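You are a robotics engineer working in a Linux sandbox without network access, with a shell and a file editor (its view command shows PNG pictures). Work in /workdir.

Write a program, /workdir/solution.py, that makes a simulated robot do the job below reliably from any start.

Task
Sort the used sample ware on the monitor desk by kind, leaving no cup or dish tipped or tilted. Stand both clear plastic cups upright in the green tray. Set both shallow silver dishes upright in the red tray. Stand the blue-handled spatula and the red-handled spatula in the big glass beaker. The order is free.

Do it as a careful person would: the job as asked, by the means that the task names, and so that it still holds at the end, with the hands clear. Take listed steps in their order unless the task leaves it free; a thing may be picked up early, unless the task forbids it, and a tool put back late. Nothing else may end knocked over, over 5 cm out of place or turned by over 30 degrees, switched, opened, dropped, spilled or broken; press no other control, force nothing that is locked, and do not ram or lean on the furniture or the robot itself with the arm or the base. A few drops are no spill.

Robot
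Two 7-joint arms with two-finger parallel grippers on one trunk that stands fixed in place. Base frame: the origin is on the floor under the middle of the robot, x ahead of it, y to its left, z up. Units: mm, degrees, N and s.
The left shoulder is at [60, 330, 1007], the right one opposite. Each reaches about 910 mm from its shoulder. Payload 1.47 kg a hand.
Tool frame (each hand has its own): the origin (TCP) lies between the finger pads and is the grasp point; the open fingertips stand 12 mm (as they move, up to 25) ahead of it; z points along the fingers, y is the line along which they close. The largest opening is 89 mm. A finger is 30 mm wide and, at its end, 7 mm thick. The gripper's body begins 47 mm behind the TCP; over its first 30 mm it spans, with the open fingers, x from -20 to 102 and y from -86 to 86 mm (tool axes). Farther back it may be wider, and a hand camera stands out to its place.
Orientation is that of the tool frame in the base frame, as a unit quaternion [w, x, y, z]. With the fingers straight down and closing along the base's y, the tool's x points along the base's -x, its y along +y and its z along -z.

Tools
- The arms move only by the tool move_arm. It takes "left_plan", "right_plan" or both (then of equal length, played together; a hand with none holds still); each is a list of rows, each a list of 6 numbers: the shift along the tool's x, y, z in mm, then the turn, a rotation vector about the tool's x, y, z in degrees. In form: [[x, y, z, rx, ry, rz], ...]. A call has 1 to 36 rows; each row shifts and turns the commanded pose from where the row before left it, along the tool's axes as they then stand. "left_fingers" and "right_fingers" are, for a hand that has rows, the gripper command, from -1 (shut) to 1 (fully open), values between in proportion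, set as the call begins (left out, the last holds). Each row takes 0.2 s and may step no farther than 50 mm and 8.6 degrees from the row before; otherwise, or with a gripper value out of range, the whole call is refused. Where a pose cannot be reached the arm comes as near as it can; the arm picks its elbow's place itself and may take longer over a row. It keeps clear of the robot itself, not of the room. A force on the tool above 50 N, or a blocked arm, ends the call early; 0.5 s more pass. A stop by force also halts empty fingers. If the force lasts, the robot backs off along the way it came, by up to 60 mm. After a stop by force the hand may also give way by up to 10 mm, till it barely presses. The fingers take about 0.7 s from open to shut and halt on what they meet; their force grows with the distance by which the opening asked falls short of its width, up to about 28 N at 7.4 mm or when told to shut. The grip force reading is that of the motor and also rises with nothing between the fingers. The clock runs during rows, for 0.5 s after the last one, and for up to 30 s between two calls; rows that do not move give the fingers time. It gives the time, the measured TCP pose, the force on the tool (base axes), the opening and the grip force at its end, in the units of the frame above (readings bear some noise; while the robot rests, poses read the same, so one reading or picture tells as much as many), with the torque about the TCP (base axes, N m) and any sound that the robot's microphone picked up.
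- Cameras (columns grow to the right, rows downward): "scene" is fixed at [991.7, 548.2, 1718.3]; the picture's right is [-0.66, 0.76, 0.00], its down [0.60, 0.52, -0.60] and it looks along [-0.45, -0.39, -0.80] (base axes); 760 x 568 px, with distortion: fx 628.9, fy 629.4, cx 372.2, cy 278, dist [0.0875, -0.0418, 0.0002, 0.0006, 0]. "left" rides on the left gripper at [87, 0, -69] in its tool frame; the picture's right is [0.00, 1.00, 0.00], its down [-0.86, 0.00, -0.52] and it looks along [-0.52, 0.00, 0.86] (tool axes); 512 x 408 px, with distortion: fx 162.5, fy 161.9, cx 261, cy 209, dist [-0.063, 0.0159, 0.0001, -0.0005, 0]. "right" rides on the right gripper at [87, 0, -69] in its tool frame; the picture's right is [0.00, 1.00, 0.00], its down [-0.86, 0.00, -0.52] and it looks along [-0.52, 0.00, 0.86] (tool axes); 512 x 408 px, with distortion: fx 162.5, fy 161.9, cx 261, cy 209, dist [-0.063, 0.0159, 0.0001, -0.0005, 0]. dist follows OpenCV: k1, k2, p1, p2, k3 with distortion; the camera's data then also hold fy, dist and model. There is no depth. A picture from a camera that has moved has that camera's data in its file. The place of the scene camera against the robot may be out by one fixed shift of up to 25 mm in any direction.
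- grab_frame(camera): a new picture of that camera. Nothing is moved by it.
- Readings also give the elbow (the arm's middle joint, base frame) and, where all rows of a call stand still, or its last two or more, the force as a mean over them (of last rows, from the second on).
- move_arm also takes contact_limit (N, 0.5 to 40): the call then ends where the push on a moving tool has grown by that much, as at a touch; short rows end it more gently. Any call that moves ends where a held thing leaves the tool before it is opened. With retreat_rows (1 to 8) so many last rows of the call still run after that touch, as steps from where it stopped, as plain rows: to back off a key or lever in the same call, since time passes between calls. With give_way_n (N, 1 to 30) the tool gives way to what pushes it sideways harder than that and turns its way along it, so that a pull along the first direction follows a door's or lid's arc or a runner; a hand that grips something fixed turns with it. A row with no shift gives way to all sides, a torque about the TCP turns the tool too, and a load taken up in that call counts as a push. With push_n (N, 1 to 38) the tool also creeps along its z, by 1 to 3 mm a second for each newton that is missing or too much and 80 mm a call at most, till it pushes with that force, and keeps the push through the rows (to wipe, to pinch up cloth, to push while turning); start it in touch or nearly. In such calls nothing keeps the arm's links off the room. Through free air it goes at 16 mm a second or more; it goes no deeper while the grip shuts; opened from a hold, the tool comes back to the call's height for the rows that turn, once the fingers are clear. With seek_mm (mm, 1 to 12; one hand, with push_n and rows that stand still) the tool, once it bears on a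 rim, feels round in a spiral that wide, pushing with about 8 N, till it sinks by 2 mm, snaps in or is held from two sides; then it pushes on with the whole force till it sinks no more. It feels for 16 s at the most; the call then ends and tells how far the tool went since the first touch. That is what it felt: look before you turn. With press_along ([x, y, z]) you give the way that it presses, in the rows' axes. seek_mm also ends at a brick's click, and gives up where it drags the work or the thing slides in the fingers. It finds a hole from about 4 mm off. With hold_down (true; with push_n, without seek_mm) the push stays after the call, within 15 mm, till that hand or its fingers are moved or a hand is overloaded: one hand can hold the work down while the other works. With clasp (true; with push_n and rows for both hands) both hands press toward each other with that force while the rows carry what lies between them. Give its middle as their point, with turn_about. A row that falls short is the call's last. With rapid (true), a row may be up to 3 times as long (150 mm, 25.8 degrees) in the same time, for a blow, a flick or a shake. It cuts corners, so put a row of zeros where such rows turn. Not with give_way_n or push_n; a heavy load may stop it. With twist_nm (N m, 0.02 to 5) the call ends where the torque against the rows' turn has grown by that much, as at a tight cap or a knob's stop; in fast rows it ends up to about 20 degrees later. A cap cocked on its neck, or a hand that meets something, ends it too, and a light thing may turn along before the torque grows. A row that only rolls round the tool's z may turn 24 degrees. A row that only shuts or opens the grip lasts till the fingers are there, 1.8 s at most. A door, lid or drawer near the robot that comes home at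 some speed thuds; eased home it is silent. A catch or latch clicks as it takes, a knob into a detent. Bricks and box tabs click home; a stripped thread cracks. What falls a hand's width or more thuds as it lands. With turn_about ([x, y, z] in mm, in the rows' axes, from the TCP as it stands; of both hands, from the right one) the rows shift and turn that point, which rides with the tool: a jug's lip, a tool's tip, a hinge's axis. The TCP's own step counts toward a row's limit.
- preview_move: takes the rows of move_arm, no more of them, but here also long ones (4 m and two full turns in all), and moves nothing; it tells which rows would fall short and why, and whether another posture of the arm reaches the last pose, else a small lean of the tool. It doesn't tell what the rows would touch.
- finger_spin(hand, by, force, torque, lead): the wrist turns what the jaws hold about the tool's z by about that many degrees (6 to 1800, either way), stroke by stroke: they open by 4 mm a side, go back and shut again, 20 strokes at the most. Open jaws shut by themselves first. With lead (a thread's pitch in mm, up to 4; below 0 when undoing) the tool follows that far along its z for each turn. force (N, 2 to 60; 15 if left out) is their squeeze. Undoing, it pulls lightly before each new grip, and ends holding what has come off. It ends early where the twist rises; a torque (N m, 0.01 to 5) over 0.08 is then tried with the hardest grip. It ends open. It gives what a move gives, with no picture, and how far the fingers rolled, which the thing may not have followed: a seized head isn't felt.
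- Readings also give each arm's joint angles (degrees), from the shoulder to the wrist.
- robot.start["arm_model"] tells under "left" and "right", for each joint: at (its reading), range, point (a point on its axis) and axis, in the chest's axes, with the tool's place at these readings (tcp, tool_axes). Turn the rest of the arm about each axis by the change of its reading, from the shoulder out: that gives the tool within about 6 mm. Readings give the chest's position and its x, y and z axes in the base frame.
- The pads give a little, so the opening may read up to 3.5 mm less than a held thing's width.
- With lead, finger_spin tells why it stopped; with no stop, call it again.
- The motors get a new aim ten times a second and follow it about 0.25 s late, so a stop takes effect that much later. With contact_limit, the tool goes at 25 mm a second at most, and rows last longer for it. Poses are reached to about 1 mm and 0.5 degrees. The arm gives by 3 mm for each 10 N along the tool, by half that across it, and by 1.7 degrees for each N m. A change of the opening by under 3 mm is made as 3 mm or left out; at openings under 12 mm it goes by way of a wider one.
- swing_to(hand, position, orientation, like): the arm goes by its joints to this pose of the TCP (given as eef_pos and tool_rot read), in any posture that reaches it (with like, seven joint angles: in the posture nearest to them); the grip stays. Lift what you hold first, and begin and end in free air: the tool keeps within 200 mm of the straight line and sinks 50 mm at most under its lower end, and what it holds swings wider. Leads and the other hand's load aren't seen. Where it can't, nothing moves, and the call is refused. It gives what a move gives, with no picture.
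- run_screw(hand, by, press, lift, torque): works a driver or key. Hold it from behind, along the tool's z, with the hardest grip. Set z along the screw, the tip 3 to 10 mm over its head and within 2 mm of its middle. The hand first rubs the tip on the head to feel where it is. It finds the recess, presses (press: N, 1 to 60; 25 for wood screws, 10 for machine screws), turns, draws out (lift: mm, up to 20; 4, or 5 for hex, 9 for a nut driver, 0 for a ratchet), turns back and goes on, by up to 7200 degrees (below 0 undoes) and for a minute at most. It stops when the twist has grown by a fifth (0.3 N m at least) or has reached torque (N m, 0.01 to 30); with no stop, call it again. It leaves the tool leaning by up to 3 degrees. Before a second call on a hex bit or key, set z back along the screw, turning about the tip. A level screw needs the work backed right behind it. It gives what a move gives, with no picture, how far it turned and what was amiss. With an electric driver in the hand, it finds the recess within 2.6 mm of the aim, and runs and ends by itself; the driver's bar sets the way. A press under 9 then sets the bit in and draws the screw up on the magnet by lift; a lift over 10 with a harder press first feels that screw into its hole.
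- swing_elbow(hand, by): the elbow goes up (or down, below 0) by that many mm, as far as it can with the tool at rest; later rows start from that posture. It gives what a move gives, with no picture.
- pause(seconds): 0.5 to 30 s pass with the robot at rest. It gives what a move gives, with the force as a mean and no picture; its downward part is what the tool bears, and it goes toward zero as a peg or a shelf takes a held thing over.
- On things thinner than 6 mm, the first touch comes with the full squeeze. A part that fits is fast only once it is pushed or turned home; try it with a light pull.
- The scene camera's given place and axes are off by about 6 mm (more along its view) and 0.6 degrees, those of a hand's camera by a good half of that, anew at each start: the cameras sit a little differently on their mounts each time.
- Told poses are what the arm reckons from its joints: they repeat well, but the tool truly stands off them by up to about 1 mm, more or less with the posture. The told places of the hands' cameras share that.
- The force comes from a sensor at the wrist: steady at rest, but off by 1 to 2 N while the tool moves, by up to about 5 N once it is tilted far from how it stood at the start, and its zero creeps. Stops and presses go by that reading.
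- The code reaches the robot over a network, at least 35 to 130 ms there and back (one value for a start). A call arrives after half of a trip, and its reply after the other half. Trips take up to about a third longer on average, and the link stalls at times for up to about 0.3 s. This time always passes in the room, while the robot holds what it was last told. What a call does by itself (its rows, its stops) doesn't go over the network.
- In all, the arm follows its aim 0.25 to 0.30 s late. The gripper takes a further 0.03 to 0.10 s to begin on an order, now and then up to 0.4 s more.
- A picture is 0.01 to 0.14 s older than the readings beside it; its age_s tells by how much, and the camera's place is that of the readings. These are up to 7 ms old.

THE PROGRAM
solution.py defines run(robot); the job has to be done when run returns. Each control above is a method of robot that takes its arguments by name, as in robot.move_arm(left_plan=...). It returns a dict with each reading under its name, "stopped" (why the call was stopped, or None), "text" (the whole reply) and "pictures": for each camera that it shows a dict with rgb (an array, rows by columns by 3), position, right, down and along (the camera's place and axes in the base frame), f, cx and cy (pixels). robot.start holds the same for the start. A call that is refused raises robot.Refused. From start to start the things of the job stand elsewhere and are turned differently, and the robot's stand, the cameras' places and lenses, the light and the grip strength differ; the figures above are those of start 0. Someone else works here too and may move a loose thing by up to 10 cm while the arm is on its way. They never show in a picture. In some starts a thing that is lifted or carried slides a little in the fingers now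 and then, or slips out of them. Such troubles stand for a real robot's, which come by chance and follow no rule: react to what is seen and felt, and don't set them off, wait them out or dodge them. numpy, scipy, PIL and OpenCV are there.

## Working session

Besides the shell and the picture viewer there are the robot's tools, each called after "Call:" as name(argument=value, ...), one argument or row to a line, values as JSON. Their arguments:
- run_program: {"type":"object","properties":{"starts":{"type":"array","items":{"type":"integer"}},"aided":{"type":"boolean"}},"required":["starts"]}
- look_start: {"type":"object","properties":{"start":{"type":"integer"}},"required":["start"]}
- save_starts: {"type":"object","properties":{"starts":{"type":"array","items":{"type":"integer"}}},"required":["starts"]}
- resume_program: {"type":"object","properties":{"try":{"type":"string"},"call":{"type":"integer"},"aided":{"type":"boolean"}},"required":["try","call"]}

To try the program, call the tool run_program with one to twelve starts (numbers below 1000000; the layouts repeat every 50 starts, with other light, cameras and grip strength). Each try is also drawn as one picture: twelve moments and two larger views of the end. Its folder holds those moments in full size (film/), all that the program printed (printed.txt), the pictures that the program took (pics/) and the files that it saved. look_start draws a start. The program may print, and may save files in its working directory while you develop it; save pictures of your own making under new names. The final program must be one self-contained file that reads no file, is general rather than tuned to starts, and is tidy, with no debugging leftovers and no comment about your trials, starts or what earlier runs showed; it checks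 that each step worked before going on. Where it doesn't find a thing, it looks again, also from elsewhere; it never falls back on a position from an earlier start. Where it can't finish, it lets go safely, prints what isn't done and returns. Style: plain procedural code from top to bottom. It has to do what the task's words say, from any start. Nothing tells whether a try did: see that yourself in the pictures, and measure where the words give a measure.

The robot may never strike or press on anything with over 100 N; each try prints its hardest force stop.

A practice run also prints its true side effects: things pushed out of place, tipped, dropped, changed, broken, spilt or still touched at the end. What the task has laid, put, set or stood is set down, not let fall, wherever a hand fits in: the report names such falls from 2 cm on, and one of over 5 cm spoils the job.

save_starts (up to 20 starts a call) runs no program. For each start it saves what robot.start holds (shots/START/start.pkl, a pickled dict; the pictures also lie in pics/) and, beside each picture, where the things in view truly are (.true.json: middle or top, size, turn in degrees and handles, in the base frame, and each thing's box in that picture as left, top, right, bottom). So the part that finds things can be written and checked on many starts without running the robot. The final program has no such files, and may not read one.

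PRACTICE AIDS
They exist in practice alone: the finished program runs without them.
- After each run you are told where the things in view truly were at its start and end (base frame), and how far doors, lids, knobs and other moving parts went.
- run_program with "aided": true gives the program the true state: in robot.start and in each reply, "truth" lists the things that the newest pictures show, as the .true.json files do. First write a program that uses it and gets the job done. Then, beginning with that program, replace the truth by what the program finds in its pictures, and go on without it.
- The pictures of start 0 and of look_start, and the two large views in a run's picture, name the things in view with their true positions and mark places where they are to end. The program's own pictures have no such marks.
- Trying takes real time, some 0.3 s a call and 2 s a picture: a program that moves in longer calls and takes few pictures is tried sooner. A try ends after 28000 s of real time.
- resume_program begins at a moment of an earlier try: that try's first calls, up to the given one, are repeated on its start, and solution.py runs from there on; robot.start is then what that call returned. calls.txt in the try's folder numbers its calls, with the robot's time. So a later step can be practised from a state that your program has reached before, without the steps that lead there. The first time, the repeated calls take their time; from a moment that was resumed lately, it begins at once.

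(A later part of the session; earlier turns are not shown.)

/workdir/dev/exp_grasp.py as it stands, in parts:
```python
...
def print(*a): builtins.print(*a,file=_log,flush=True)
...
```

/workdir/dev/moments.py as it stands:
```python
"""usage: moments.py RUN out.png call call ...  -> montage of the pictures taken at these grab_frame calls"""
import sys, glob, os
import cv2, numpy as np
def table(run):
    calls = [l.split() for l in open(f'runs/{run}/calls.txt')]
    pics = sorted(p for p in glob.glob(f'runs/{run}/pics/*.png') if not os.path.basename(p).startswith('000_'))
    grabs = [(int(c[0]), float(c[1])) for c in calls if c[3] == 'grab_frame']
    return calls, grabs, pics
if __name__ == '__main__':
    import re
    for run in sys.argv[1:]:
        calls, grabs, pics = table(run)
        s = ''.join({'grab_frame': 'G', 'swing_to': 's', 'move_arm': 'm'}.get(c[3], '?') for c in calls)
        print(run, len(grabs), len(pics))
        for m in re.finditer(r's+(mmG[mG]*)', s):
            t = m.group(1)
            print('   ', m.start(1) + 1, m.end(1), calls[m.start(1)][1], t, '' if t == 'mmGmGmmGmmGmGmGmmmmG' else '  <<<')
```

Call:
run_program(
  starts=[511,512,513,514,515,516,517,518,519,520],
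)

```text
start 511: the program ran to its end; ended at 402 s after 202 calls; force stops 0; side effects: none; picture: runs/034_start511/film.png
truly, at the start (base frame, mm): tall sample cup middle [659.0, -45.0, 828.0], turned 117.0 degrees; passed tray top [534.0, 343.0, 788.0], turned -25.0 degrees; sample cup middle [628.0, 175.0, 821.0], turned -165.0 degrees; weighing dish middle [520.0, 150.0, 793.0], turned -90.0 degrees; rejected tray top [673.0, -331.0, 788.0], turned 111.0 degrees; weighing dish middle [710.0, -130.0, 793.0], turned -90.0 degrees; lab spatula middle [559.0, 46.0, 791.0], turned 25.0 degrees; mixing beaker middle [730.0, 343.0, 831.0], turned -103.0 degrees; lab spatula middle [530.0, -50.0, 791.0], turned 0.0 degrees; passed tray middle [534.0, 343.0, 796.0], turned -25.0 degrees
truly, at the end (base frame, mm): tall sample cup middle [504.0, 368.0, 831.0], turned 101.0 degrees; passed tray top [534.0, 343.0, 788.0], turned -25.0 degrees; sample cup middle [565.0, 321.0, 824.0], turned -165.0 degrees; weighing dish middle [669.0, -286.0, 795.0], turned -150.0 degrees; rejected tray top [673.0, -331.0, 788.0], turned 111.0 degrees; weighing dish middle [679.0, -380.0, 795.0], turned -120.0 degrees; lab spatula middle [740.0, 340.0, 855.0], turned 138.0 degrees; mixing beaker middle [730.0, 343.0, 831.0], turned -102.0 degrees; lab spatula middle [730.0, 330.0, 857.0], turned 122.0 degrees; die plug knob middle [713.0, -644.0, 1052.0], slid to 0.0 (shut 0.0, open 35.0); melt flow tester start button middle [569.0, -692.0, 847.0], slid to -0.0 (shut 0.0, open 4.0); melt flow tester heat button middle [569.0, -726.0, 847.0], slid to -0.0 (shut 0.0, open 4.0); passed tray middle [534.0, 343.0, 796.0], turned -25.0 degrees; melt flow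 tester purge button middle [569.0, -760.0, 847.0], slid to -0.0 (shut 0.0, open 4.0)
truly, parts that move: die plug knob slides from 0 (shut) to 35 (open) mm: 0 at the start, 0 to 0 on the way, 0 at the end; melt flow tester start button slides from 0 (shut) to 4 (open) mm: -0 at the start, -0 to -0 on the way, -0 at the end; melt flow tester heat button slides from 0 (shut) to 4 (open) mm: -0 at the start, -0 to -0 on the way, -0 at the end; melt flow tester purge button slides from 0 (shut) to 4 (open) mm: -0 at the start, -0 to -0 on the way, -0 at the end; computer power button slides from 0 (shut) to 4 (open) mm: -0 at the start, -0 to -0 on the way, -0 at the end; melt flow tester cut button slides from 0 (shut) to 4 (open) mm: -0 at the start, -0 to -0 on the way, -0 at the end; melt flow tester power switch turns from 0 (shut) to 24 (open) degrees: -0 at the start, -0 to -0 on the way, -0 at the end; near chair seat turns from 0 (shut) to 360 (open) degrees: -0 at the start, -0 to -0 on the way, -0 at the end
All the ware is sorted.

start 512: the program ran to its end; ended at 433 s after 240 calls; force stops 0; side effects: none; picture: runs/034_start512/film.png
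truly, at the start (base frame, mm): tall sample cup middle [541.0, -51.0, 828.0], turned 173.0 degrees; passed tray top [587.0, 445.0, 788.0], turned -2.0 degrees; sample cup middle [672.0, 129.0, 821.0], turned 33.0 degrees; weighing dish middle [520.0, 100.0, 793.0], turned -90.0 degrees; rejected tray top [585.0, -425.0, 788.0], turned 88.0 degrees; weighing dish middle [710.0, -180.0, 793.0], turned -90.0 degrees; lab spatula middle [519.0, -207.0, 791.0], turned 125.0 degrees; mixing beaker middle [707.0, 225.0, 831.0], turned 106.0 degrees; lab spatula middle [637.0, -11.0, 791.0], turned -82.0 degrees
truly, at the end (base frame, mm): tall sample cup middle [541.0, 462.0, 831.0], turned 142.0 degrees; passed tray top [587.0, 445.0, 788.0], turned -2.0 degrees; sample cup middle [620.0, 442.0, 824.0], turned -12.0 degrees; weighing dish middle [572.0, -470.0, 795.0], turned -151.0 degrees; rejected tray top [585.0, -425.0, 788.0], turned 88.0 degrees; weighing dish middle [573.0, -379.0, 795.0], turned -47.0 degrees; lab spatula middle [721.0, 227.0, 857.0], turned -143.0 degrees; mixing beaker middle [707.0, 225.0, 831.0], turned 106.0 degrees; lab spatula middle [710.0, 235.0, 855.0], turned -126.0 degrees; melt flow tester start button middle [569.0, -742.0, 847.0], slid to -0.0 (shut 0.0, open 4.0); passed tray middle [587.0, 445.0, 796.0], turned -2.0 degrees; rejected tray middle [585.0, -425.0, 796.0], turned 88.0 degrees
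truly, parts that move: die plug knob slides from 0 (shut) to 35 (open) mm: 0 at the start, 0 to 0 on the way, 0 at the end; melt flow tester start button slides from 0 (shut) to 4 (open) mm: -0 at the start, -0 to -0 on the way, -0 at the end; computer power button slides from 0 (shut) to 4 (open) mm: -0 at the start, -0 to -0 on the way, -0 at the end; melt flow tester heat button slides from 0 (shut) to 4 (open) mm: -0 at the start, -0 to -0 on the way, -0 at the end; melt flow tester purge button slides from 0 (shut) to 4 (open) mm: -0 at the start, -0 to -0 on the way, -0 at the end; melt flow tester cut button slides from 0 (shut) to 4 (open) mm: -0 at the start, -0 to -0 on the way, -0 at the end; near chair seat turns from 0 (shut) to 360 (open) degrees: -0 at the start, -0 to -0 on the way, -0 at the end; far chair seat turns from 0 (shut) to 360 (open) degrees: -0 at the start, -0 to -0 on the way, -0 at the end
All the ware is sorted.

start 513: the program ran to its end; ended at 422 s after 231 calls; force stops 0; side effects: none; picture: runs/034_start513/film.png
truly, at the start (base frame, mm): tall sample cup middle [670.0, 26.0, 828.0], turned -32.0 degrees; passed tray top [552.0, 411.0, 788.0], turned -155.0 degrees; sample cup middle [628.0, 184.0, 821.0], turned -122.0 degrees; weighing dish middle [499.0, 195.0, 793.0], turned 92.0 degrees; rejected tray top [564.0, -310.0, 788.0], turned -149.0 degrees; weighing dish middle [710.0, -130.0, 793.0], turned -90.0 degrees; lab spatula middle [554.0, -115.0, 791.0], turned -18.0 degrees; mixing beaker middle [761.0, 407.0, 831.0], turned 63.0 degrees; lab spatula middle [584.0, 13.0, 791.0], turned -99.0 degrees
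truly, at the end (base frame, mm): tall sample cup middle [591.0, 419.0, 831.0], turned -32.0 degrees; passed tray top [552.0, 411.0, 788.0], turned -155.0 degrees; sample cup middle [518.0, 376.0, 824.0], turned -129.0 degrees; weighing dish middle [518.0, -320.0, 795.0], turned 168.0 degrees; rejected tray top [564.0, -310.0, 788.0], turned -149.0 degrees; weighing dish middle [612.0, -300.0, 795.0], turned -120.0 degrees; lab spatula middle [775.0, 407.0, 857.0], turned -150.0 degrees; mixing beaker middle [761.0, 407.0, 831.0], turned 63.0 degrees; lab spatula middle [765.0, 417.0, 855.0], turned -136.0 degrees; die plug knob middle [713.0, -644.0, 1052.0], slid to 0.0 (shut 0.0, open 35.0); melt flow tester start button middle [569.0, -692.0, 847.0], slid to -0.0 (shut 0.0, open 4.0); passed tray middle [552.0, 411.0, 796.0], turned -155.0 degrees; melt flow tester heat button middle [569.0, -726.0, 847.0], slid to -0.0 (shut 0.0, open 4.0)
truly, parts that move: die plug knob slides from 0 (shut) to 35 (open) mm: 0 at the start, 0 to 0 on the way, 0 at the end; melt flow tester start button slides from 0 (shut) to 4 (open) mm: -0 at the start, -0 to -0 on the way, -0 at the end; melt flow tester heat button slides from 0 (shut) to 4 (open) mm: -0 at the start, -0 to -0 on the way, -0 at the end; computer power button slides from 0 (shut) to 4 (open) mm: -0 at the start, -0 to -0 on the way, -0 at the end; melt flow tester purge button slides from 0 (shut) to 4 (open) mm: -0 at the start, -0 to -0 on the way, -0 at the end; melt flow tester cut button slides from 0 (shut) to 4 (open) mm: -0 at the start, -0 to -0 on the way, -0 at the end; near chair seat turns from 0 (shut) to 360 (open) degrees: -0 at the start, -0 to -0 on the way, -0 at the end; left desk outlet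 switch turns from 0 (shut) to 24 (open) degrees: 24 at the start, 24 to 24 on the way, 24 at the end
All the ware is sorted.

start 514: the program ran to its end; ended at 406 s after 223 calls; force stops 0; side effects: none; picture: runs/034_start514/film.png
truly, at the start (base frame, mm): tall sample cup middle [673.0, -40.0, 828.0], turned -90.0 degrees; passed tray top [582.0, 421.0, 788.0], turned 128.0 degrees; sample cup middle [587.0, -5.0, 821.0], turned 83.0 degrees; weighing dish middle [534.0, 141.0, 793.0], turned 3.0 degrees; rejected tray top [607.0, -424.0, 788.0], turned 151.0 degrees; weighing dish middle [710.0, -180.0, 793.0], turned -90.0 degrees; lab spatula middle [533.0, -109.0, 791.0], turned 165.0 degrees; mixing beaker middle [744.0, 173.0, 831.0], turned 111.0 degrees; lab spatula middle [514.0, -193.0, 791.0], turned -32.0 degrees
truly, at the end (base frame, mm): tall sample cup middle [565.0, 457.0, 831.0], turned -91.0 degrees; passed tray top [582.0, 421.0, 788.0], turned 128.0 degrees; sample cup middle [606.0, 393.0, 824.0], turned 68.0 degrees; weighing dish middle [562.0, -405.0, 795.0], turned -116.0 degrees; rejected tray top [607.0, -424.0, 788.0], turned 151.0 degrees; weighing dish middle [639.0, -457.0, 795.0], turned -90.0 degrees; lab spatula middle [757.0, 168.0, 857.0], turned -176.0 degrees; mixing beaker middle [744.0, 173.0, 831.0], turned 111.0 degrees; lab spatula middle [752.0, 181.0, 855.0], turned -160.0 degrees; melt flow tester start button middle [569.0, -742.0, 847.0], slid to -0.0 (shut 0.0, open 4.0); passed tray middle [582.0, 421.0, 796.0], turned 128.0 degrees
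truly, parts that move: die plug knob slides from 0 (shut) to 35 (open) mm: 0 at the start, 0 to 0 on the way, 0 at the end; melt flow tester start button slides from 0 (shut) to 4 (open) mm: -0 at the start, -0 to -0 on the way, -0 at the end; computer power button slides from 0 (shut) to 4 (open) mm: -0 at the start, -0 to -0 on the way, -0 at the end; melt flow tester heat button slides from 0 (shut) to 4 (open) mm: -0 at the start, -0 to -0 on the way, -0 at the end; melt flow tester purge button slides from 0 (shut) to 4 (open) mm: -0 at the start, -0 to -0 on the way, -0 at the end; near chair seat turns from 0 (shut) to 360 (open) degrees: -0 at the start, -0 to -0 on the way, -0 at the end; left desk outlet switch turns from 0 (shut) to 24 (open) degrees: 24 at the start, 24 to 24 on the way, 24 at the end
All the ware is sorted.

start 515: the program ran to its end; ended at 369 s after 188 calls; force stops 0; side effects: none; picture: runs/034_start515/film.png
truly, at the start (base frame, mm): tall sample cup middle [668.0, 31.0, 828.0], turned -121.0 degrees; passed tray top [699.0, 379.0, 788.0], turned 179.0 degrees; sample cup middle [619.0, 187.0, 821.0], turned 161.0 degrees; weighing dish middle [520.0, 150.0, 793.0], turned -90.0 degrees; rejected tray top [537.0, -343.0, 788.0], turned 142.0 degrees; weighing dish middle [710.0, -130.0, 793.0], turned -90.0 degrees; lab spatula middle [545.0, 48.0, 791.0], turned -29.0 degrees; mixing beaker middle [512.0, 256.0, 831.0], turned -180.0 degrees; lab spatula middle [500.0, -91.0, 791.0], turned 80.0 degrees
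truly, at the end (base frame, mm): tall sample cup middle [739.0, 369.0, 831.0], turned -76.0 degrees; passed tray top [699.0, 379.0, 788.0], turned 179.0 degrees; sample cup middle [662.0, 386.0, 824.0], turned 163.0 degrees; weighing dish middle [510.0, -303.0, 795.0], turned -89.0 degrees; rejected tray top [537.0, -343.0, 788.0], turned 142.0 degrees; weighing dish middle [565.0, -381.0, 795.0], turned -162.0 degrees; lab spatula middle [505.0, 264.0, 856.0], turned -78.0 degrees; mixing beaker middle [512.0, 256.0, 831.0], turned -180.0 degrees; lab spatula middle [518.0, 266.0, 856.0], turned -93.0 degrees; melt flow tester start button middle [569.0, -692.0, 847.0], slid to -0.0 (shut 0.0, open 4.0); melt flow tester heat button middle [569.0, -726.0, 847.0], slid to -0.0 (shut 0.0, open 4.0); rejected tray middle [537.0, -343.0, 796.0], turned 142.0 degrees; melt flow tester purge button middle [569.0, -760.0, 847.0], slid to -0.0 (shut 0.0, open 4.0)
truly, parts that move: die plug knob slides from 0 (shut) to 35 (open) mm: 0 at the start, 0 to 0 on the way, 0 at the end; melt flow tester start button slides from 0 (shut) to 4 (open) mm: -0 at the start, -0 to -0 on the way, -0 at the end; melt flow tester heat button slides from 0 (shut) to 4 (open) mm: -0 at the start, -0 to -0 on the way, -0 at the end; melt flow tester purge button slides from 0 (shut) to 4 (open) mm: -0 at the start, -0 to -0 on the way, -0 at the end; computer power button slides from 0 (shut) to 4 (open) mm: -0 at the start, -0 to -0 on the way, -0 at the end; melt flow tester cut button slides from 0 (shut) to 4 (open) mm: -0 at the start, -0 to -0 on the way, -0 at the end; melt flow tester power switch turns from 0 (shut) to 24 (open) degrees: -0 at the start, -0 to -0 on the way, -0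 at the end; near chair seat turns from 0 (shut) to 360 (open) degrees: -0 at the start, -0 to -0 on the way, -0 at the end
All the ware is sorted.

start 516: the program ran to its end; ended at 586 s after 286 calls; force stops 0; side effects: none; picture: runs/034_start516/film.png
truly, at the start (base frame, mm): tall sample cup middle [675.0, -78.0, 828.0], turned -1.0 degrees; passed tray top [525.0, 434.0, 788.0], turned 156.0 degrees; sample cup middle [630.0, -13.0, 821.0], turned 53.0 degrees; weighing dish middle [481.0, 42.0, 793.0], turned 175.0 degrees; rejected tray top [562.0, -360.0, 788.0], turned 78.0 degrees; weighing dish middle [710.0, -230.0, 793.0], turned -90.0 degrees; lab spatula middle [608.0, 111.0, 791.0], turned 79.0 degrees; mixing beaker middle [707.0, 226.0, 831.0], turned 103.0 degrees; lab spatula middle [476.0, -145.0, 791.0], turned -116.0 degrees; melt flow tester start button middle [569.0, -792.0, 847.0], slid to -0.0 (shut 0.0, open 4.0); melt flow tester heat button middle [569.0, -826.0, 847.0], slid to -0.0 (shut 0.0, open 4.0); melt flow tester purge button middle [569.0, -860.0, 847.0], slid to -0.0 (shut 0.0, open 4.0); melt flow tester cut button middle [569.0, -894.0, 847.0], slid to -0.0 (shut 0.0, open 4.0); melt flow tester power switch middle [569.0, -927.0, 846.0], turned to -0.0 degrees (shut 0.0, open 24.0); rejected tray middle [562.0, -360.0, 796.0], turned 78.0 degrees
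truly, at the end (base frame, mm): tall sample cup middle [464.0, 433.0, 831.0], turned -32.0 degrees; passed tray top [525.0, 434.0, 788.0], turned 156.0 degrees; sample cup middle [566.0, 429.0, 824.0], turned 24.0 degrees; weighing dish middle [540.0, -401.0, 795.0], turned 128.0 degrees; rejected tray top [562.0, -360.0, 788.0], turned 78.0 degrees; weighing dish middle [568.0, -312.0, 795.0], turned 129.0 degrees; lab spatula middle [706.0, 239.0, 857.0], turned -114.0 degrees; mixing beaker middle [707.0, 226.0, 831.0], turned 103.0 degrees; lab spatula middle [717.0, 231.0, 855.0], turned -133.0 degrees; passed tray middle [525.0, 434.0, 796.0], turned 156.0 degrees
truly, parts that move: melt flow tester start button slides from 0 (shut) to 4 (open) mm: -0 at the start, -0 to -0 on the way, -0 at the end; melt flow tester heat button slides from 0 (shut) to 4 (open) mm: -0 at the start, -0 to -0 on the way, -0 at the end; melt flow tester purge button slides from 0 (shut) to 4 (open) mm: -0 at the start, -0 to -0 on the way, -0 at the end; melt flow tester cut button slides from 0 (shut) to 4 (open) mm: -0 at the start, -0 to -0 on the way, -0 at the end; melt flow tester power switch turns from 0 (shut) to 24 (open) degrees: -0 at the start, -0 to -0 on the way, -0 at the end; computer power button slides from 0 (shut) to 4 (open) mm: -0 at the start, -0 to -0 on the way, -0 at the end; near chair seat turns from 0 (shut) to 360 (open) degrees: -0 at the start, -0 to -0 on the way, -0 at the end; far chair seat turns from 0 (shut) to 360 (open) degrees: -0 at the start, -0 to -0 on the way, -0 at the end
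All the ware is sorted.

start 517: the program ran to its end; ended at 437 s after 234 calls; force stops 0; side effects: none; picture: runs/034_start517/film.png
truly, at the start (base frame, mm): tall sample cup middle [664.0, -11.0, 828.0], turned -67.0 degrees; passed tray top [583.0, 473.0, 788.0], turned -30.0 degrees; sample cup middle [651.0, 183.0, 821.0], turned 156.0 degrees; weighing dish middle [520.0, 150.0, 793.0], turned -90.0 degrees; rejected tray top [544.0, -382.0, 788.0], turned 162.0 degrees; weighing dish middle [710.0, -130.0, 793.0], turned -90.0 degrees; lab spatula middle [554.0, 33.0, 791.0], turned 40.0 degrees; mixing beaker middle [750.0, 147.0, 831.0], turned -40.0 degrees; lab spatula middle [530.0, -50.0, 791.0], turned 0.0 degrees
truly, at the end (base frame, mm): tall sample cup middle [553.0, 502.0, 831.0], turned -67.0 degrees; passed tray top [583.0, 473.0, 788.0], turned -30.0 degrees; sample cup middle [611.0, 451.0, 824.0], turned 155.0 degrees; weighing dish middle [496.0, -384.0, 795.0], turned 15.0 degrees; rejected tray top [544.0, -382.0, 788.0], turned 162.0 degrees; weighing dish middle [584.0, -408.0, 795.0], turned -89.0 degrees; lab spatula middle [759.0, 142.0, 855.0], turned 126.0 degrees; mixing beaker middle [750.0, 147.0, 831.0], turned -40.0 degrees; lab spatula middle [748.0, 134.0, 857.0], turned 117.0 degrees; melt flow tester start button middle [569.0, -692.0, 847.0], slid to -0.0 (shut 0.0, open 4.0); melt flow tester heat button middle [569.0, -726.0, 847.0], slid to -0.0 (shut 0.0, open 4.0); passed tray middle [583.0, 473.0, 796.0], turned -30.0 degrees; rejected tray middle [544.0, -382.0, 796.0], turned 162.0 degrees; melt flow tester purge button middle [569.0, -760.0, 847.0], slid to -0.0 (shut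 0.0, open 4.0)
truly, parts that move: melt flow tester start button slides from 0 (shut) to 4 (open) mm: -0 at the start, -0 to -0 on the way, -0 at the end; melt flow tester heat button slides from 0 (shut) to 4 (open) mm: -0 at the start, -0 to -0 on the way, -0 at the end; melt flow tester purge button slides from 0 (shut) to 4 (open) mm: -0 at the start, -0 to -0 on the way, -0 at the end; computer power button slides from 0 (shut) to 4 (open) mm: -0 at the start, -0 to -0 on the way, -0 at the end; melt flow tester cut button slides from 0 (shut) to 4 (open) mm: -0 at the start, -0 to -0 on the way, -0 at the end; melt flow tester power switch turns from 0 (shut) to 24 (open) degrees: -0 at the start, -0 to -0 on the way, -0 at the end; near chair seat turns from 0 (shut) to 360 (open) degrees: -0 at the start, -0 to -0 on the way, -0 at the end; left desk outlet switch turns from 0 (shut) to 24 (open) degrees: 24 at the start, 24 to 24 on the way, 24 at the end
All the ware is sorted.

start 518: the program ran to its end; ended at 671 s after 348 calls; force stops 0; side effects: none; picture: runs/034_start518/film.png
truly, at the start (base frame, mm): tall sample cup middle [575.0, -43.0, 828.0], turned -111.0 degrees; passed tray top [505.0, 368.0, 788.0], turned 97.0 degrees; sample cup middle [674.0, 86.0, 821.0], turned 156.0 degrees; weighing dish middle [537.0, 127.0, 793.0], turned -177.0 degrees; rejected tray top [582.0, -407.0, 788.0], turned -125.0 degrees; weighing dish middle [710.0, -180.0, 793.0], turned -90.0 degrees; lab spatula middle [530.0, -20.0, 791.0], turned -90.0 degrees; mixing beaker middle [677.0, 431.0, 831.0], turned -108.0 degrees; lab spatula middle [540.0, -184.0, 791.0], turned 53.0 degrees
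truly, at the end (base frame, mm): tall sample cup middle [510.0, 409.0, 831.0], turned -160.0 degrees; passed tray top [505.0, 368.0, 788.0], turned 97.0 degrees; sample cup middle [503.0, 333.0, 824.0], turned 96.0 degrees; weighing dish middle [567.0, -453.0, 795.0], turned 128.0 degrees; rejected tray top [582.0, -407.0, 788.0], turned -125.0 degrees; weighing dish middle [615.0, -367.0, 795.0], turned -67.0 degrees; lab spatula middle [680.0, 442.0, 854.0], turned -123.0 degrees; mixing beaker middle [676.0, 432.0, 831.0], turned -107.0 degrees; lab spatula middle [693.0, 432.0, 859.0], turned -120.0 degrees; passed tray middle [505.0, 368.0, 796.0], turned 97.0 degrees; melt flow tester start button middle [569.0, -742.0, 847.0], slid to -0.0 (shut 0.0, open 4.0); rejected tray middle [582.0, -407.0, 796.0], turned -125.0 degrees
truly, parts that move: die plug knob slides from 0 (shut) to 35 (open) mm: 0 at the start, 0 to 0 on the way, 0 at the end; melt flow tester start button slides from 0 (shut) to 4 (open) mm: -0 at the start, -0 to -0 on the way, -0 at the end; computer power button slides from 0 (shut) to 4 (open) mm: -0 at the start, -0 to -0 on the way, -0 at the end; melt flow tester heat button slides from 0 (shut) to 4 (open) mm: -0 at the start, -0 to -0 on the way, -0 at the end; melt flow tester purge button slides from 0 (shut) to 4 (open) mm: -0 at the start, -0 to -0 on the way, -0 at the end; melt flow tester cut button slides from 0 (shut) to 4 (open) mm: -0 at the start, -0 to -0 on the way, -0 at the end; near chair seat turns from 0 (shut) to 360 (open) degrees: -0 at the start, -0 to -0 on the way, -0 at the end; melt flow tester power switch turns from 0 (shut) to 24 (open) degrees: -0 at the start, -0 to -0 on the way, -0 at the end
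All the ware is sorted.

start 519: the program ran to its end; ended at 448 s after 215 calls; force stops 0; side effects: none; picture: runs/034_start519/film.png
truly, at the start (base frame, mm): tall sample cup middle [665.0, -111.0, 828.0], turned 76.0 degrees; passed tray top [562.0, 305.0, 788.0], turned 92.0 degrees; sample cup middle [636.0, 89.0, 821.0], turned -111.0 degrees; weighing dish middle [522.0, 66.0, 793.0], turned 2.0 degrees; rejected tray top [526.0, -431.0, 788.0], turned 36.0 degrees; weighing dish middle [710.0, -230.0, 793.0], turned -90.0 degrees; lab spatula middle [530.0, -70.0, 791.0], turned -90.0 degrees; mixing beaker middle [733.0, 320.0, 831.0], turned 51.0 degrees; lab spatula middle [601.0, -98.0, 791.0], turned 97.0 degrees; passed tray middle [562.0, 305.0, 796.0], turned 92.0 degrees
truly, at the end (base frame, mm): tall sample cup middle [570.0, 344.0, 831.0], turned 122.0 degrees; passed tray top [562.0, 305.0, 788.0], turned 92.0 degrees; sample cup middle [556.0, 266.0, 824.0], turned 174.0 degrees; weighing dish middle [555.0, -394.0, 795.0], turned 178.0 degrees; rejected tray top [526.0, -431.0, 788.0], turned 36.0 degrees; weighing dish middle [500.0, -470.0, 795.0], turned -151.0 degrees; lab spatula middle [733.0, 331.0, 855.0], turned -111.0 degrees; mixing beaker middle [733.0, 320.0, 831.0], turned 51.0 degrees; lab spatula middle [746.0, 326.0, 857.0], turned -125.0 degrees; rejected tray middle [526.0, -431.0, 796.0], turned 36.0 degrees; die plug knob middle [712.0, -744.0, 1052.0], slid to 0.0 (shut 0.0, open 35.0)
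truly, parts that move: die plug knob slides from 0 (shut) to 35 (open) mm: 0 at the start, 0 to 0 on the way, 0 at the end; computer power button slides from 0 (shut) to 4 (open) mm: -0 at the start, -0 to -0 on the way, -0 at the end; melt flow tester start button slides from 0 (shut) to 4 (open) mm: -0 at the start, -0 to -0 on the way, -0 at the end; melt flow tester heat button slides from 0 (shut) to 4 (open) mm: -0 at the start, -0 to -0 on the way, -0 at the end; near chair seat turns from 0 (shut) to 360 (open) degrees: -0 at the start, -0 to -0 on the way, -0 at the end
All the ware is sorted.

start 520: the program ran to its end; ended at 471 s after 236 calls; force stops 0; side effects: none; picture: runs/034_start520/film.png
truly, at the start (base frame, mm): tall sample cup middle [680.0, -28.0, 828.0], turned 156.0 degrees; passed tray top [726.0, 446.0, 788.0], turned 88.0 degrees; sample cup middle [613.0, 118.0, 821.0], turned 179.0 degrees; weighing dish middle [520.0, 150.0, 793.0], turned -90.0 degrees; rejected tray top [525.0, -343.0, 788.0], turned -115.0 degrees; weighing dish middle [710.0, -130.0, 793.0], turned -90.0 degrees; lab spatula middle [506.0, 39.0, 791.0], turned 146.0 degrees; mixing beaker middle [739.0, 217.0, 831.0], turned 94.0 degrees; lab spatula middle [573.0, -76.0, 791.0], turned 178.0 degrees; rejected tray middle [525.0, -343.0, 796.0], turned -115.0 degrees
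truly, at the end (base frame, mm): tall sample cup middle [710.0, 479.0, 831.0], turned -116.0 degrees; passed tray top [726.0, 446.0, 788.0], turned 88.0 degrees; sample cup middle [707.0, 407.0, 824.0], turned 48.0 degrees; weighing dish middle [533.0, -292.0, 795.0], turned -62.0 degrees; rejected tray top [525.0, -343.0, 788.0], turned -115.0 degrees; weighing dish middle [495.0, -378.0, 795.0], turned 60.0 degrees; lab spatula middle [753.0, 214.0, 858.0], turned -137.0 degrees; mixing beaker middle [739.0, 217.0, 831.0], turned 94.0 degrees; lab spatula middle [744.0, 227.0, 855.0], turned -138.0 degrees; melt flow tester start button middle [569.0, -692.0, 847.0], slid to -0.0 (shut 0.0, open 4.0); melt flow tester heat button middle [569.0, -726.0, 847.0], slid to -0.0 (shut 0.0, open 4.0); rejected tray middle [525.0, -343.0, 796.0], turned -115.0 degrees; melt flow tester purge button middle [569.0, -760.0, 847.0], slid to -0.0 (shut 0.0, open 4.0)
truly, parts that move: die plug knob slides from 0 (shut) to 35 (open) mm: 0 at the start, 0 to 0 on the way, 0 at the end; melt flow tester start button slides from 0 (shut) to 4 (open) mm: -0 at the start, -0 to -0 on the way, -0 at the end; melt flow tester heat button slides from 0 (shut) to 4 (open) mm: -0 at the start, -0 to -0 on the way, -0 at the end; melt flow tester purge button slides from 0 (shut) to 4 (open) mm: -0 at the start, -0 to -0 on the way, -0 at the end; computer power button slides from 0 (shut) to 4 (open) mm: -0 at the start, -0 to -0 on the way, -0 at the end; melt flow tester cut button slides from 0 (shut) to 4 (open) mm: -0 at the start, -0 to -0 on the way, -0 at the end; melt flow tester power switch turns from 0 (shut) to 24 (open) degrees: -0 at the start, -0 to -0 on the way, -0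 at the end; near chair seat turns from 0 (shut) to 360 (open) degrees: -0 at the start, -0 to -0 on the way, -0 at the end
All the ware is sorted.
```

```bash
cd /workdir; cp solution.py dev/solution_034_final.py; md5sum solution.py runs/034_start511/solution.py; python3 - <<'E'
import numpy as np,cv2
D={511:((534,343,-25),[(504,368),(565,321)],(673,-331,111),[(669,-286),(679,-380)],(730,343),[(740,340),(730,330)]),
512:((587,445,-2),[(541,462),(620,442)],(585,-425,88),[(572,-470),(573,-379)],(707,225),[(721,227),(710,235)]),
513:((552,411,-155),[(591,419),(518,376)],(564,-310,-149),[(518,-320),(612,-300)],(761,407),[(775,407),(765,417)]),
514:((582,421,128),[(565,457),(606,393)],(607,-424,151),[(562,-405),(639,-457)],(744,173),[(757,168),(752,181)]),
515:((699,379,179),[(739,369),(662,386)],(537,-343,142),[(510,-303),(565,-381)],(512,256),[(505,264),(518,266)]),
516:((525,434,156),[(464,433),(566,429)],(562,-360,78),[(540,-401),(568,-312)],(707,226),[(706,239),(717,231)]),
517:((583,473,-30),[(553,502),(611,451)],(544,-382,162),[(496,-384),(584,-408)],(750,147),[(759,142),(748,134)]),
518:((505,368,97),[(510,409),(503,333)],(582,-407,-125),[(567,-453),(615,-367)],(676,432),[(680,442),(693,432)]),
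519:((562,305,92),[(570,344),(556,266)],(526,-431,36),[(555,-394),(500,-470)],(733,320),[(733,331),(746,326)]),
520:((726,446,88),[(710,479),(707,407)],(525,-343,-115),[(533,-292),(495,-378)],(739,217),[(753,214),(744,227)])}
def marg(t,p,r):
    a=np.radians(t[2]);d=np.subtract(p,t[:2]);l=np.abs([d@[np.cos(a),np.sin(a)],d@[-np.sin(a),np.cos(a)]]);return round(float((np.array([98.5,68.5])-l).min()-r))
for s,(g,c,r,d,b,sp) in D.items(): print(s,'cup-wall',[marg(g,p,q) for p,q in zip(c,(20,24))],'dish-wall',[marg(r,p,44) for p in d],'dish-dish',round(np.hypot(*np.subtract(*d))-88),'spatula off axis',[round(np.hypot(*np.subtract(p,b))) for p in sp])
ims=[cv2.imread(f'runs/034_start{s}/film.png')[600:1000,120:440] for s in D]
cv2.imwrite('/tmp/ends.png',np.vstack([np.hstack(ims[:5]),np.hstack(ims[5:])]))
E
for s in 511 512 513 514 515 516 517 518 519 520; do python3 dev/moments.py 034_start$s | grep -v 'mmGmGmmGmmGmGmGmmmmG $'; done
```

```text
229755f83e7bf1793dc3b3d1446b799c  solution.py
229755f83e7bf1793dc3b3d1446b799c  runs/034_start511/solution.py
511 cup-wall [39, 37] dish-wall [11, 7] dish-dish 7 spatula off axis [10, 13]
512 cup-wall [32, 41] dish-wall [9, 9] dish-dish 3 spatula off axis [14, 10]
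513 cup-wall [39, 27] dish-wall [9, 8] dish-dish 8 spatula off axis [14, 11]
514 cup-wall [40, 38] dish-wall [6, 11] dish-dish 5 spatula off axis [14, 11]
515 cup-wall [38, 37] dish-wall [9, 9] dish-dish 7 spatula off axis [11, 12]
516 cup-wall [23, 32] dish-wall [10, 6] dish-dish 5 spatula off axis [13, 11]
517 cup-wall [38, 39] dish-wall [8, 8] dish-dish 3 spatula off axis [10, 13]
518 cup-wall [38, 38] dish-wall [8, 3] dish-dish 10 spatula off axis [11, 17]
519 cup-wall [39, 36] dish-wall [9, 8] dish-dish 6 spatula off axis [11, 14]
520 cup-wall [31, 27] dish-wall [5, 10] dish-dish 6 spatula off axis [14, 11]
034_start511 63 63
    49 54 115.4 mmGmGm   <<<
034_start512 75 75
    121 126 241.8 mmGmGm   <<<
    129 132 258.0 mmGm   <<<
034_start513 75 75
    49 54 114.5 mmGmGm   <<<
    56 59 127.8 mmGm   <<<
034_start514 74 74
    170 192 322.8 mmGmGmmGmmGmGGmGmGmmmmG   <<<
034_start515 61 61
034_start516 97 97
    50 64 114.8 mmGmGmmGmmGmmmG   <<<
    94 116 208.5 mmGmGmmGmmGmGGmGmGmmmmG   <<<
034_start517 75 75
    49 54 114.4 mmGmGm   <<<
    56 59 127.3 mmGm   <<<
034_start518 120 120
    122 141 262.5 mmGmGmmGmmGmGGmGmmmG   <<<
    198 212 404.4 mmGmGmmGmmGmmmG   <<<
    292 318 582.7 mmGmGmmGmmGmGmGmmmmGmGmmmmG   <<<
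034_start519 68 68
034_start520 78 78
    49 65 113.1 mmGmGmmGmmGmGmmmG   <<<
```

View /tmp/ends.png

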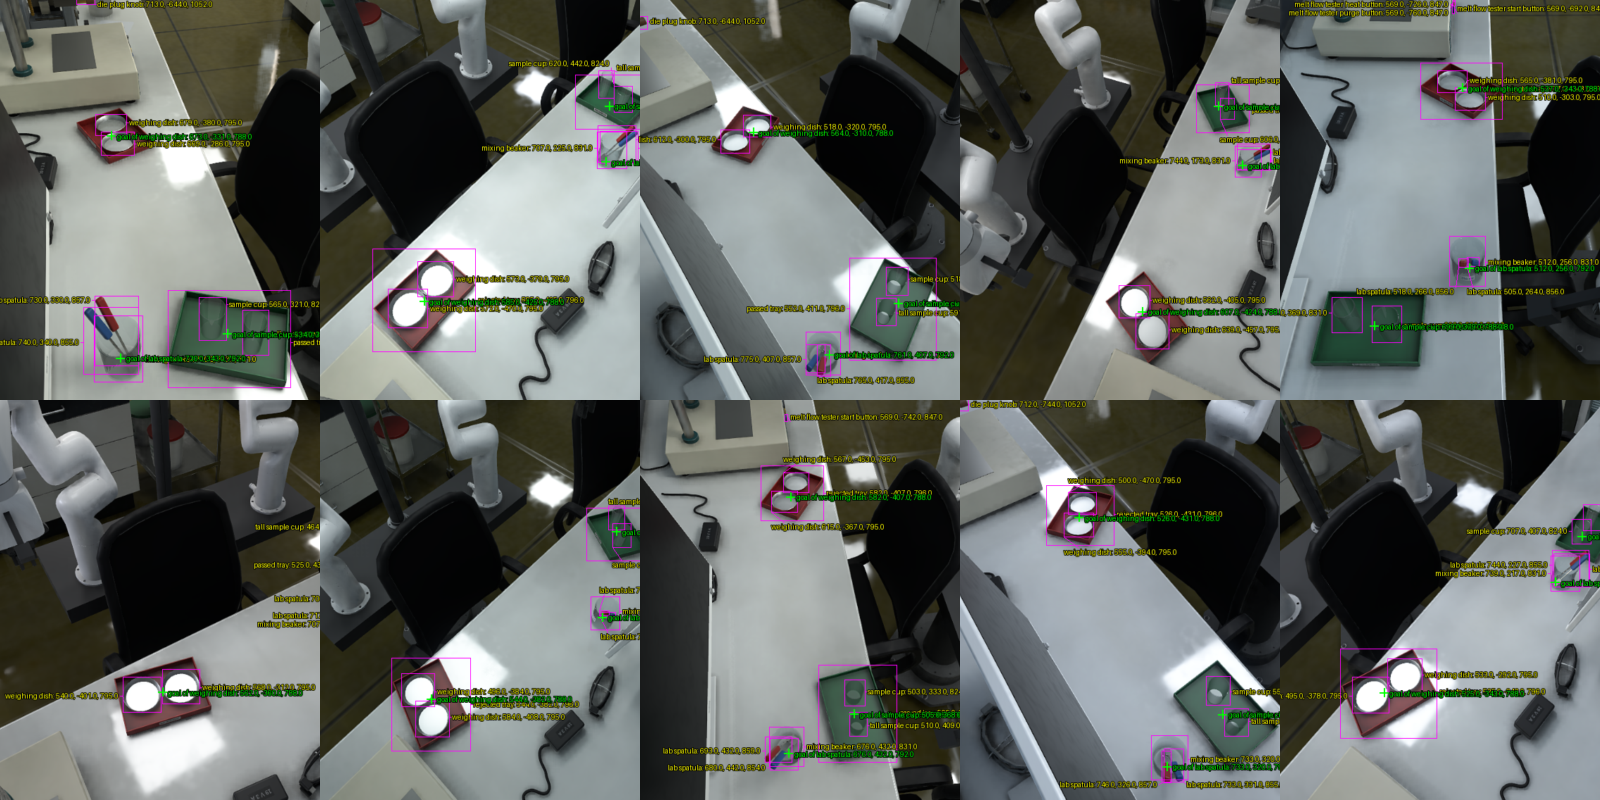

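```bash
cd /workdir; cat dev/callpics.py | head -20; python3 dev/callpics.py /tmp/slips.png 034_start516:57:64 034_start518:131:141 034_start518:205:212 034_start520:56:65; grep -n -i "thud\|stop\|left the" runs/034_start51[68]/calls.txt runs/034_start520/calls.txt | head; grep -n -i "trial\|start [0-9]\|debug\|open(" solution.py | head; python3 -m pyflakes solution.py 2>/dev/null | head
```

```text
import sys, cv2, numpy as np
sys.path.insert(0, 'dev')
from moments import table
rows = []
for spec in sys.argv[2:]:
    run, lo, hi = spec.split(':')
    calls, grabs, pics = table(run)
    tiles = []
    for (n, t), p in zip(grabs, pics):
        if int(lo) <= n <= int(hi):
            im = cv2.resize(cv2.imread(p), (384, 306), interpolation=cv2.INTER_AREA)
            cv2.putText(im, f'{run[4:]} call {n} {t:.0f}s {p.split("_")[-1][:-4]}', (4, 16), 0, 0.5, (0, 255, 255), 1)
            tiles.append(im)
    tiles = (tiles + [np.zeros((306, 384, 3), np.uint8)] * 4)[:4]
    rows.append(np.hstack(tiles))
cv2.imwrite(sys.argv[1], np.vstack(rows))
```

View /tmp/slips.png

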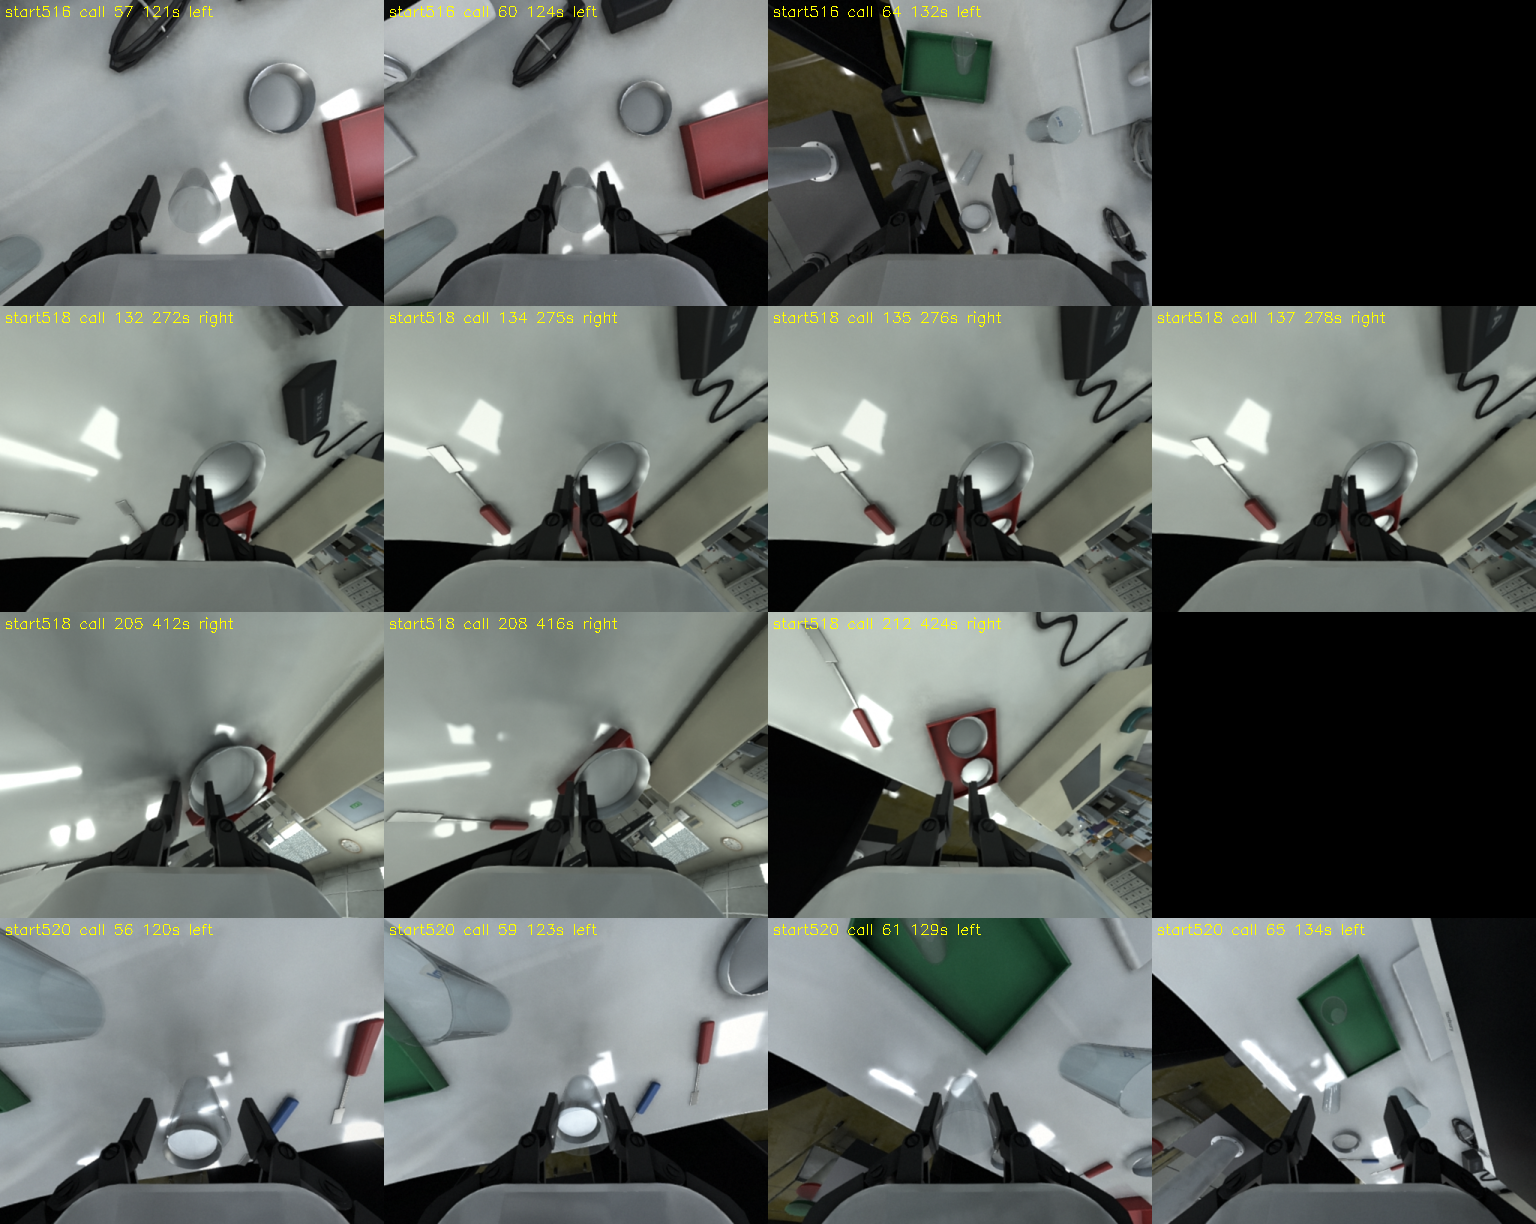

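```bash
cd /workdir; python3 dev/callpics.py /tmp/slips2.png 034_start518:137:146 034_start518:199:205 034_start518:304:318; python3 dev/moments.py 034_start518; md5sum solution.py; rm -rf __pycache__
```

```text
034_start518 120 120
    28 47 77.0 mmGmGmmGmmGmGmGmmmmG 
    49 68 117.1 mmGmGmmGmmGmGmGmmmmG 
    72 91 155.2 mmGmGmmGmmGmGmGmmmmG 
    122 141 262.5 mmGmGmmGmmGmGGmGmmmG   <<<
    198 212 404.4 mmGmGmmGmmGmmmG   <<<
    246 265 497.4 mmGmGmmGmmGmGmGmmmmG 
    269 288 547.5 mmGmGmmGmmGmGmGmmmmG 
    292 318 582.7 mmGmGmmGmmGmGmGmmmmGmGmmmmG   <<<
229755f83e7bf1793dc3b3d1446b799c  solution.py
```

View /tmp/slips2.png

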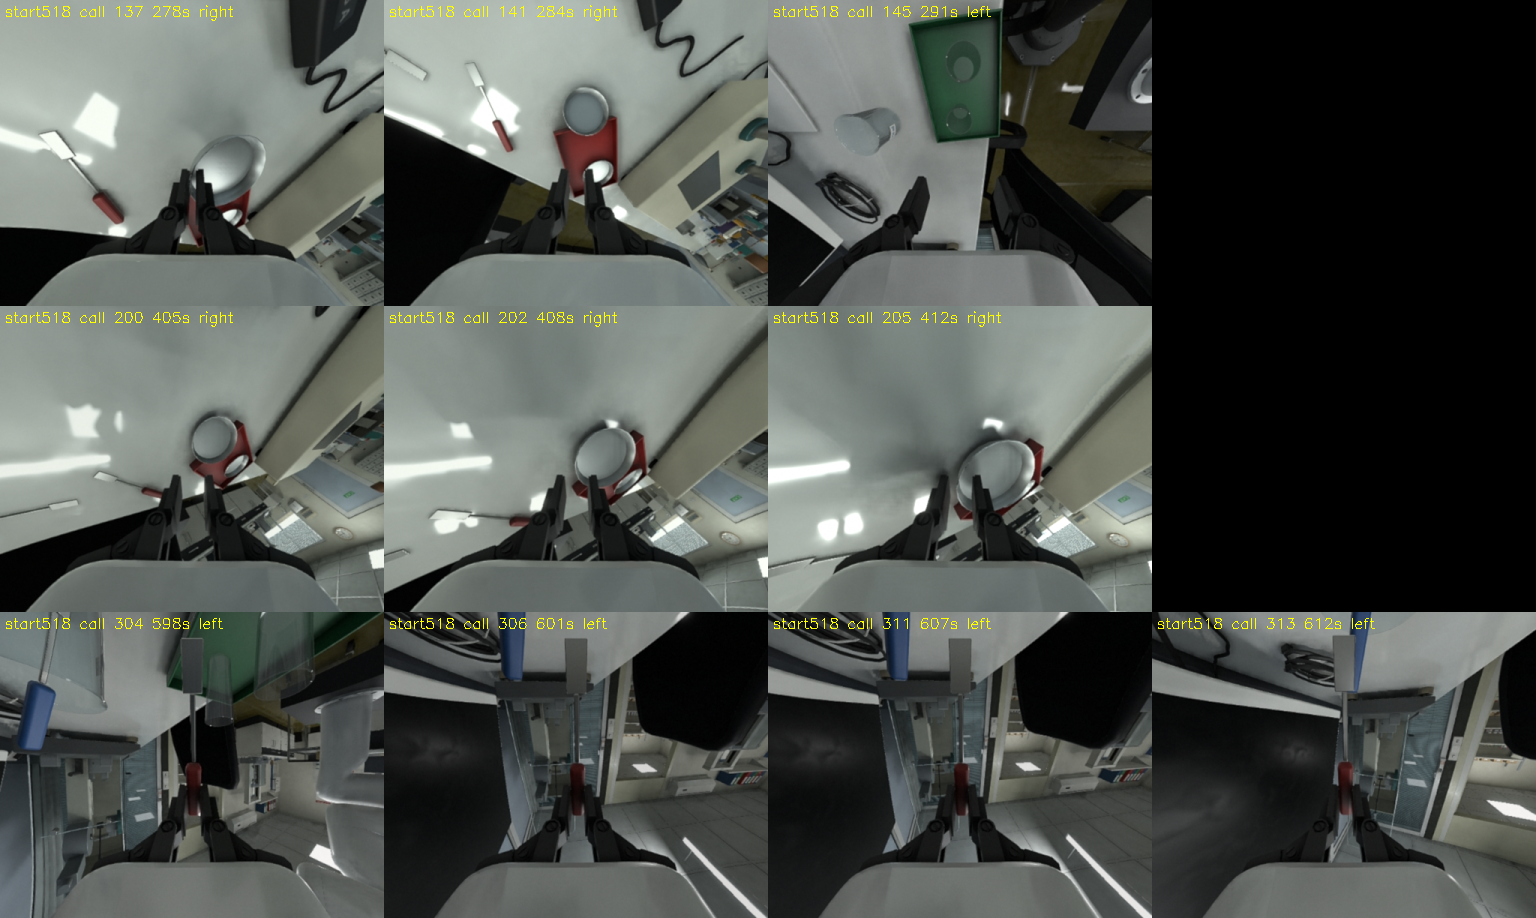

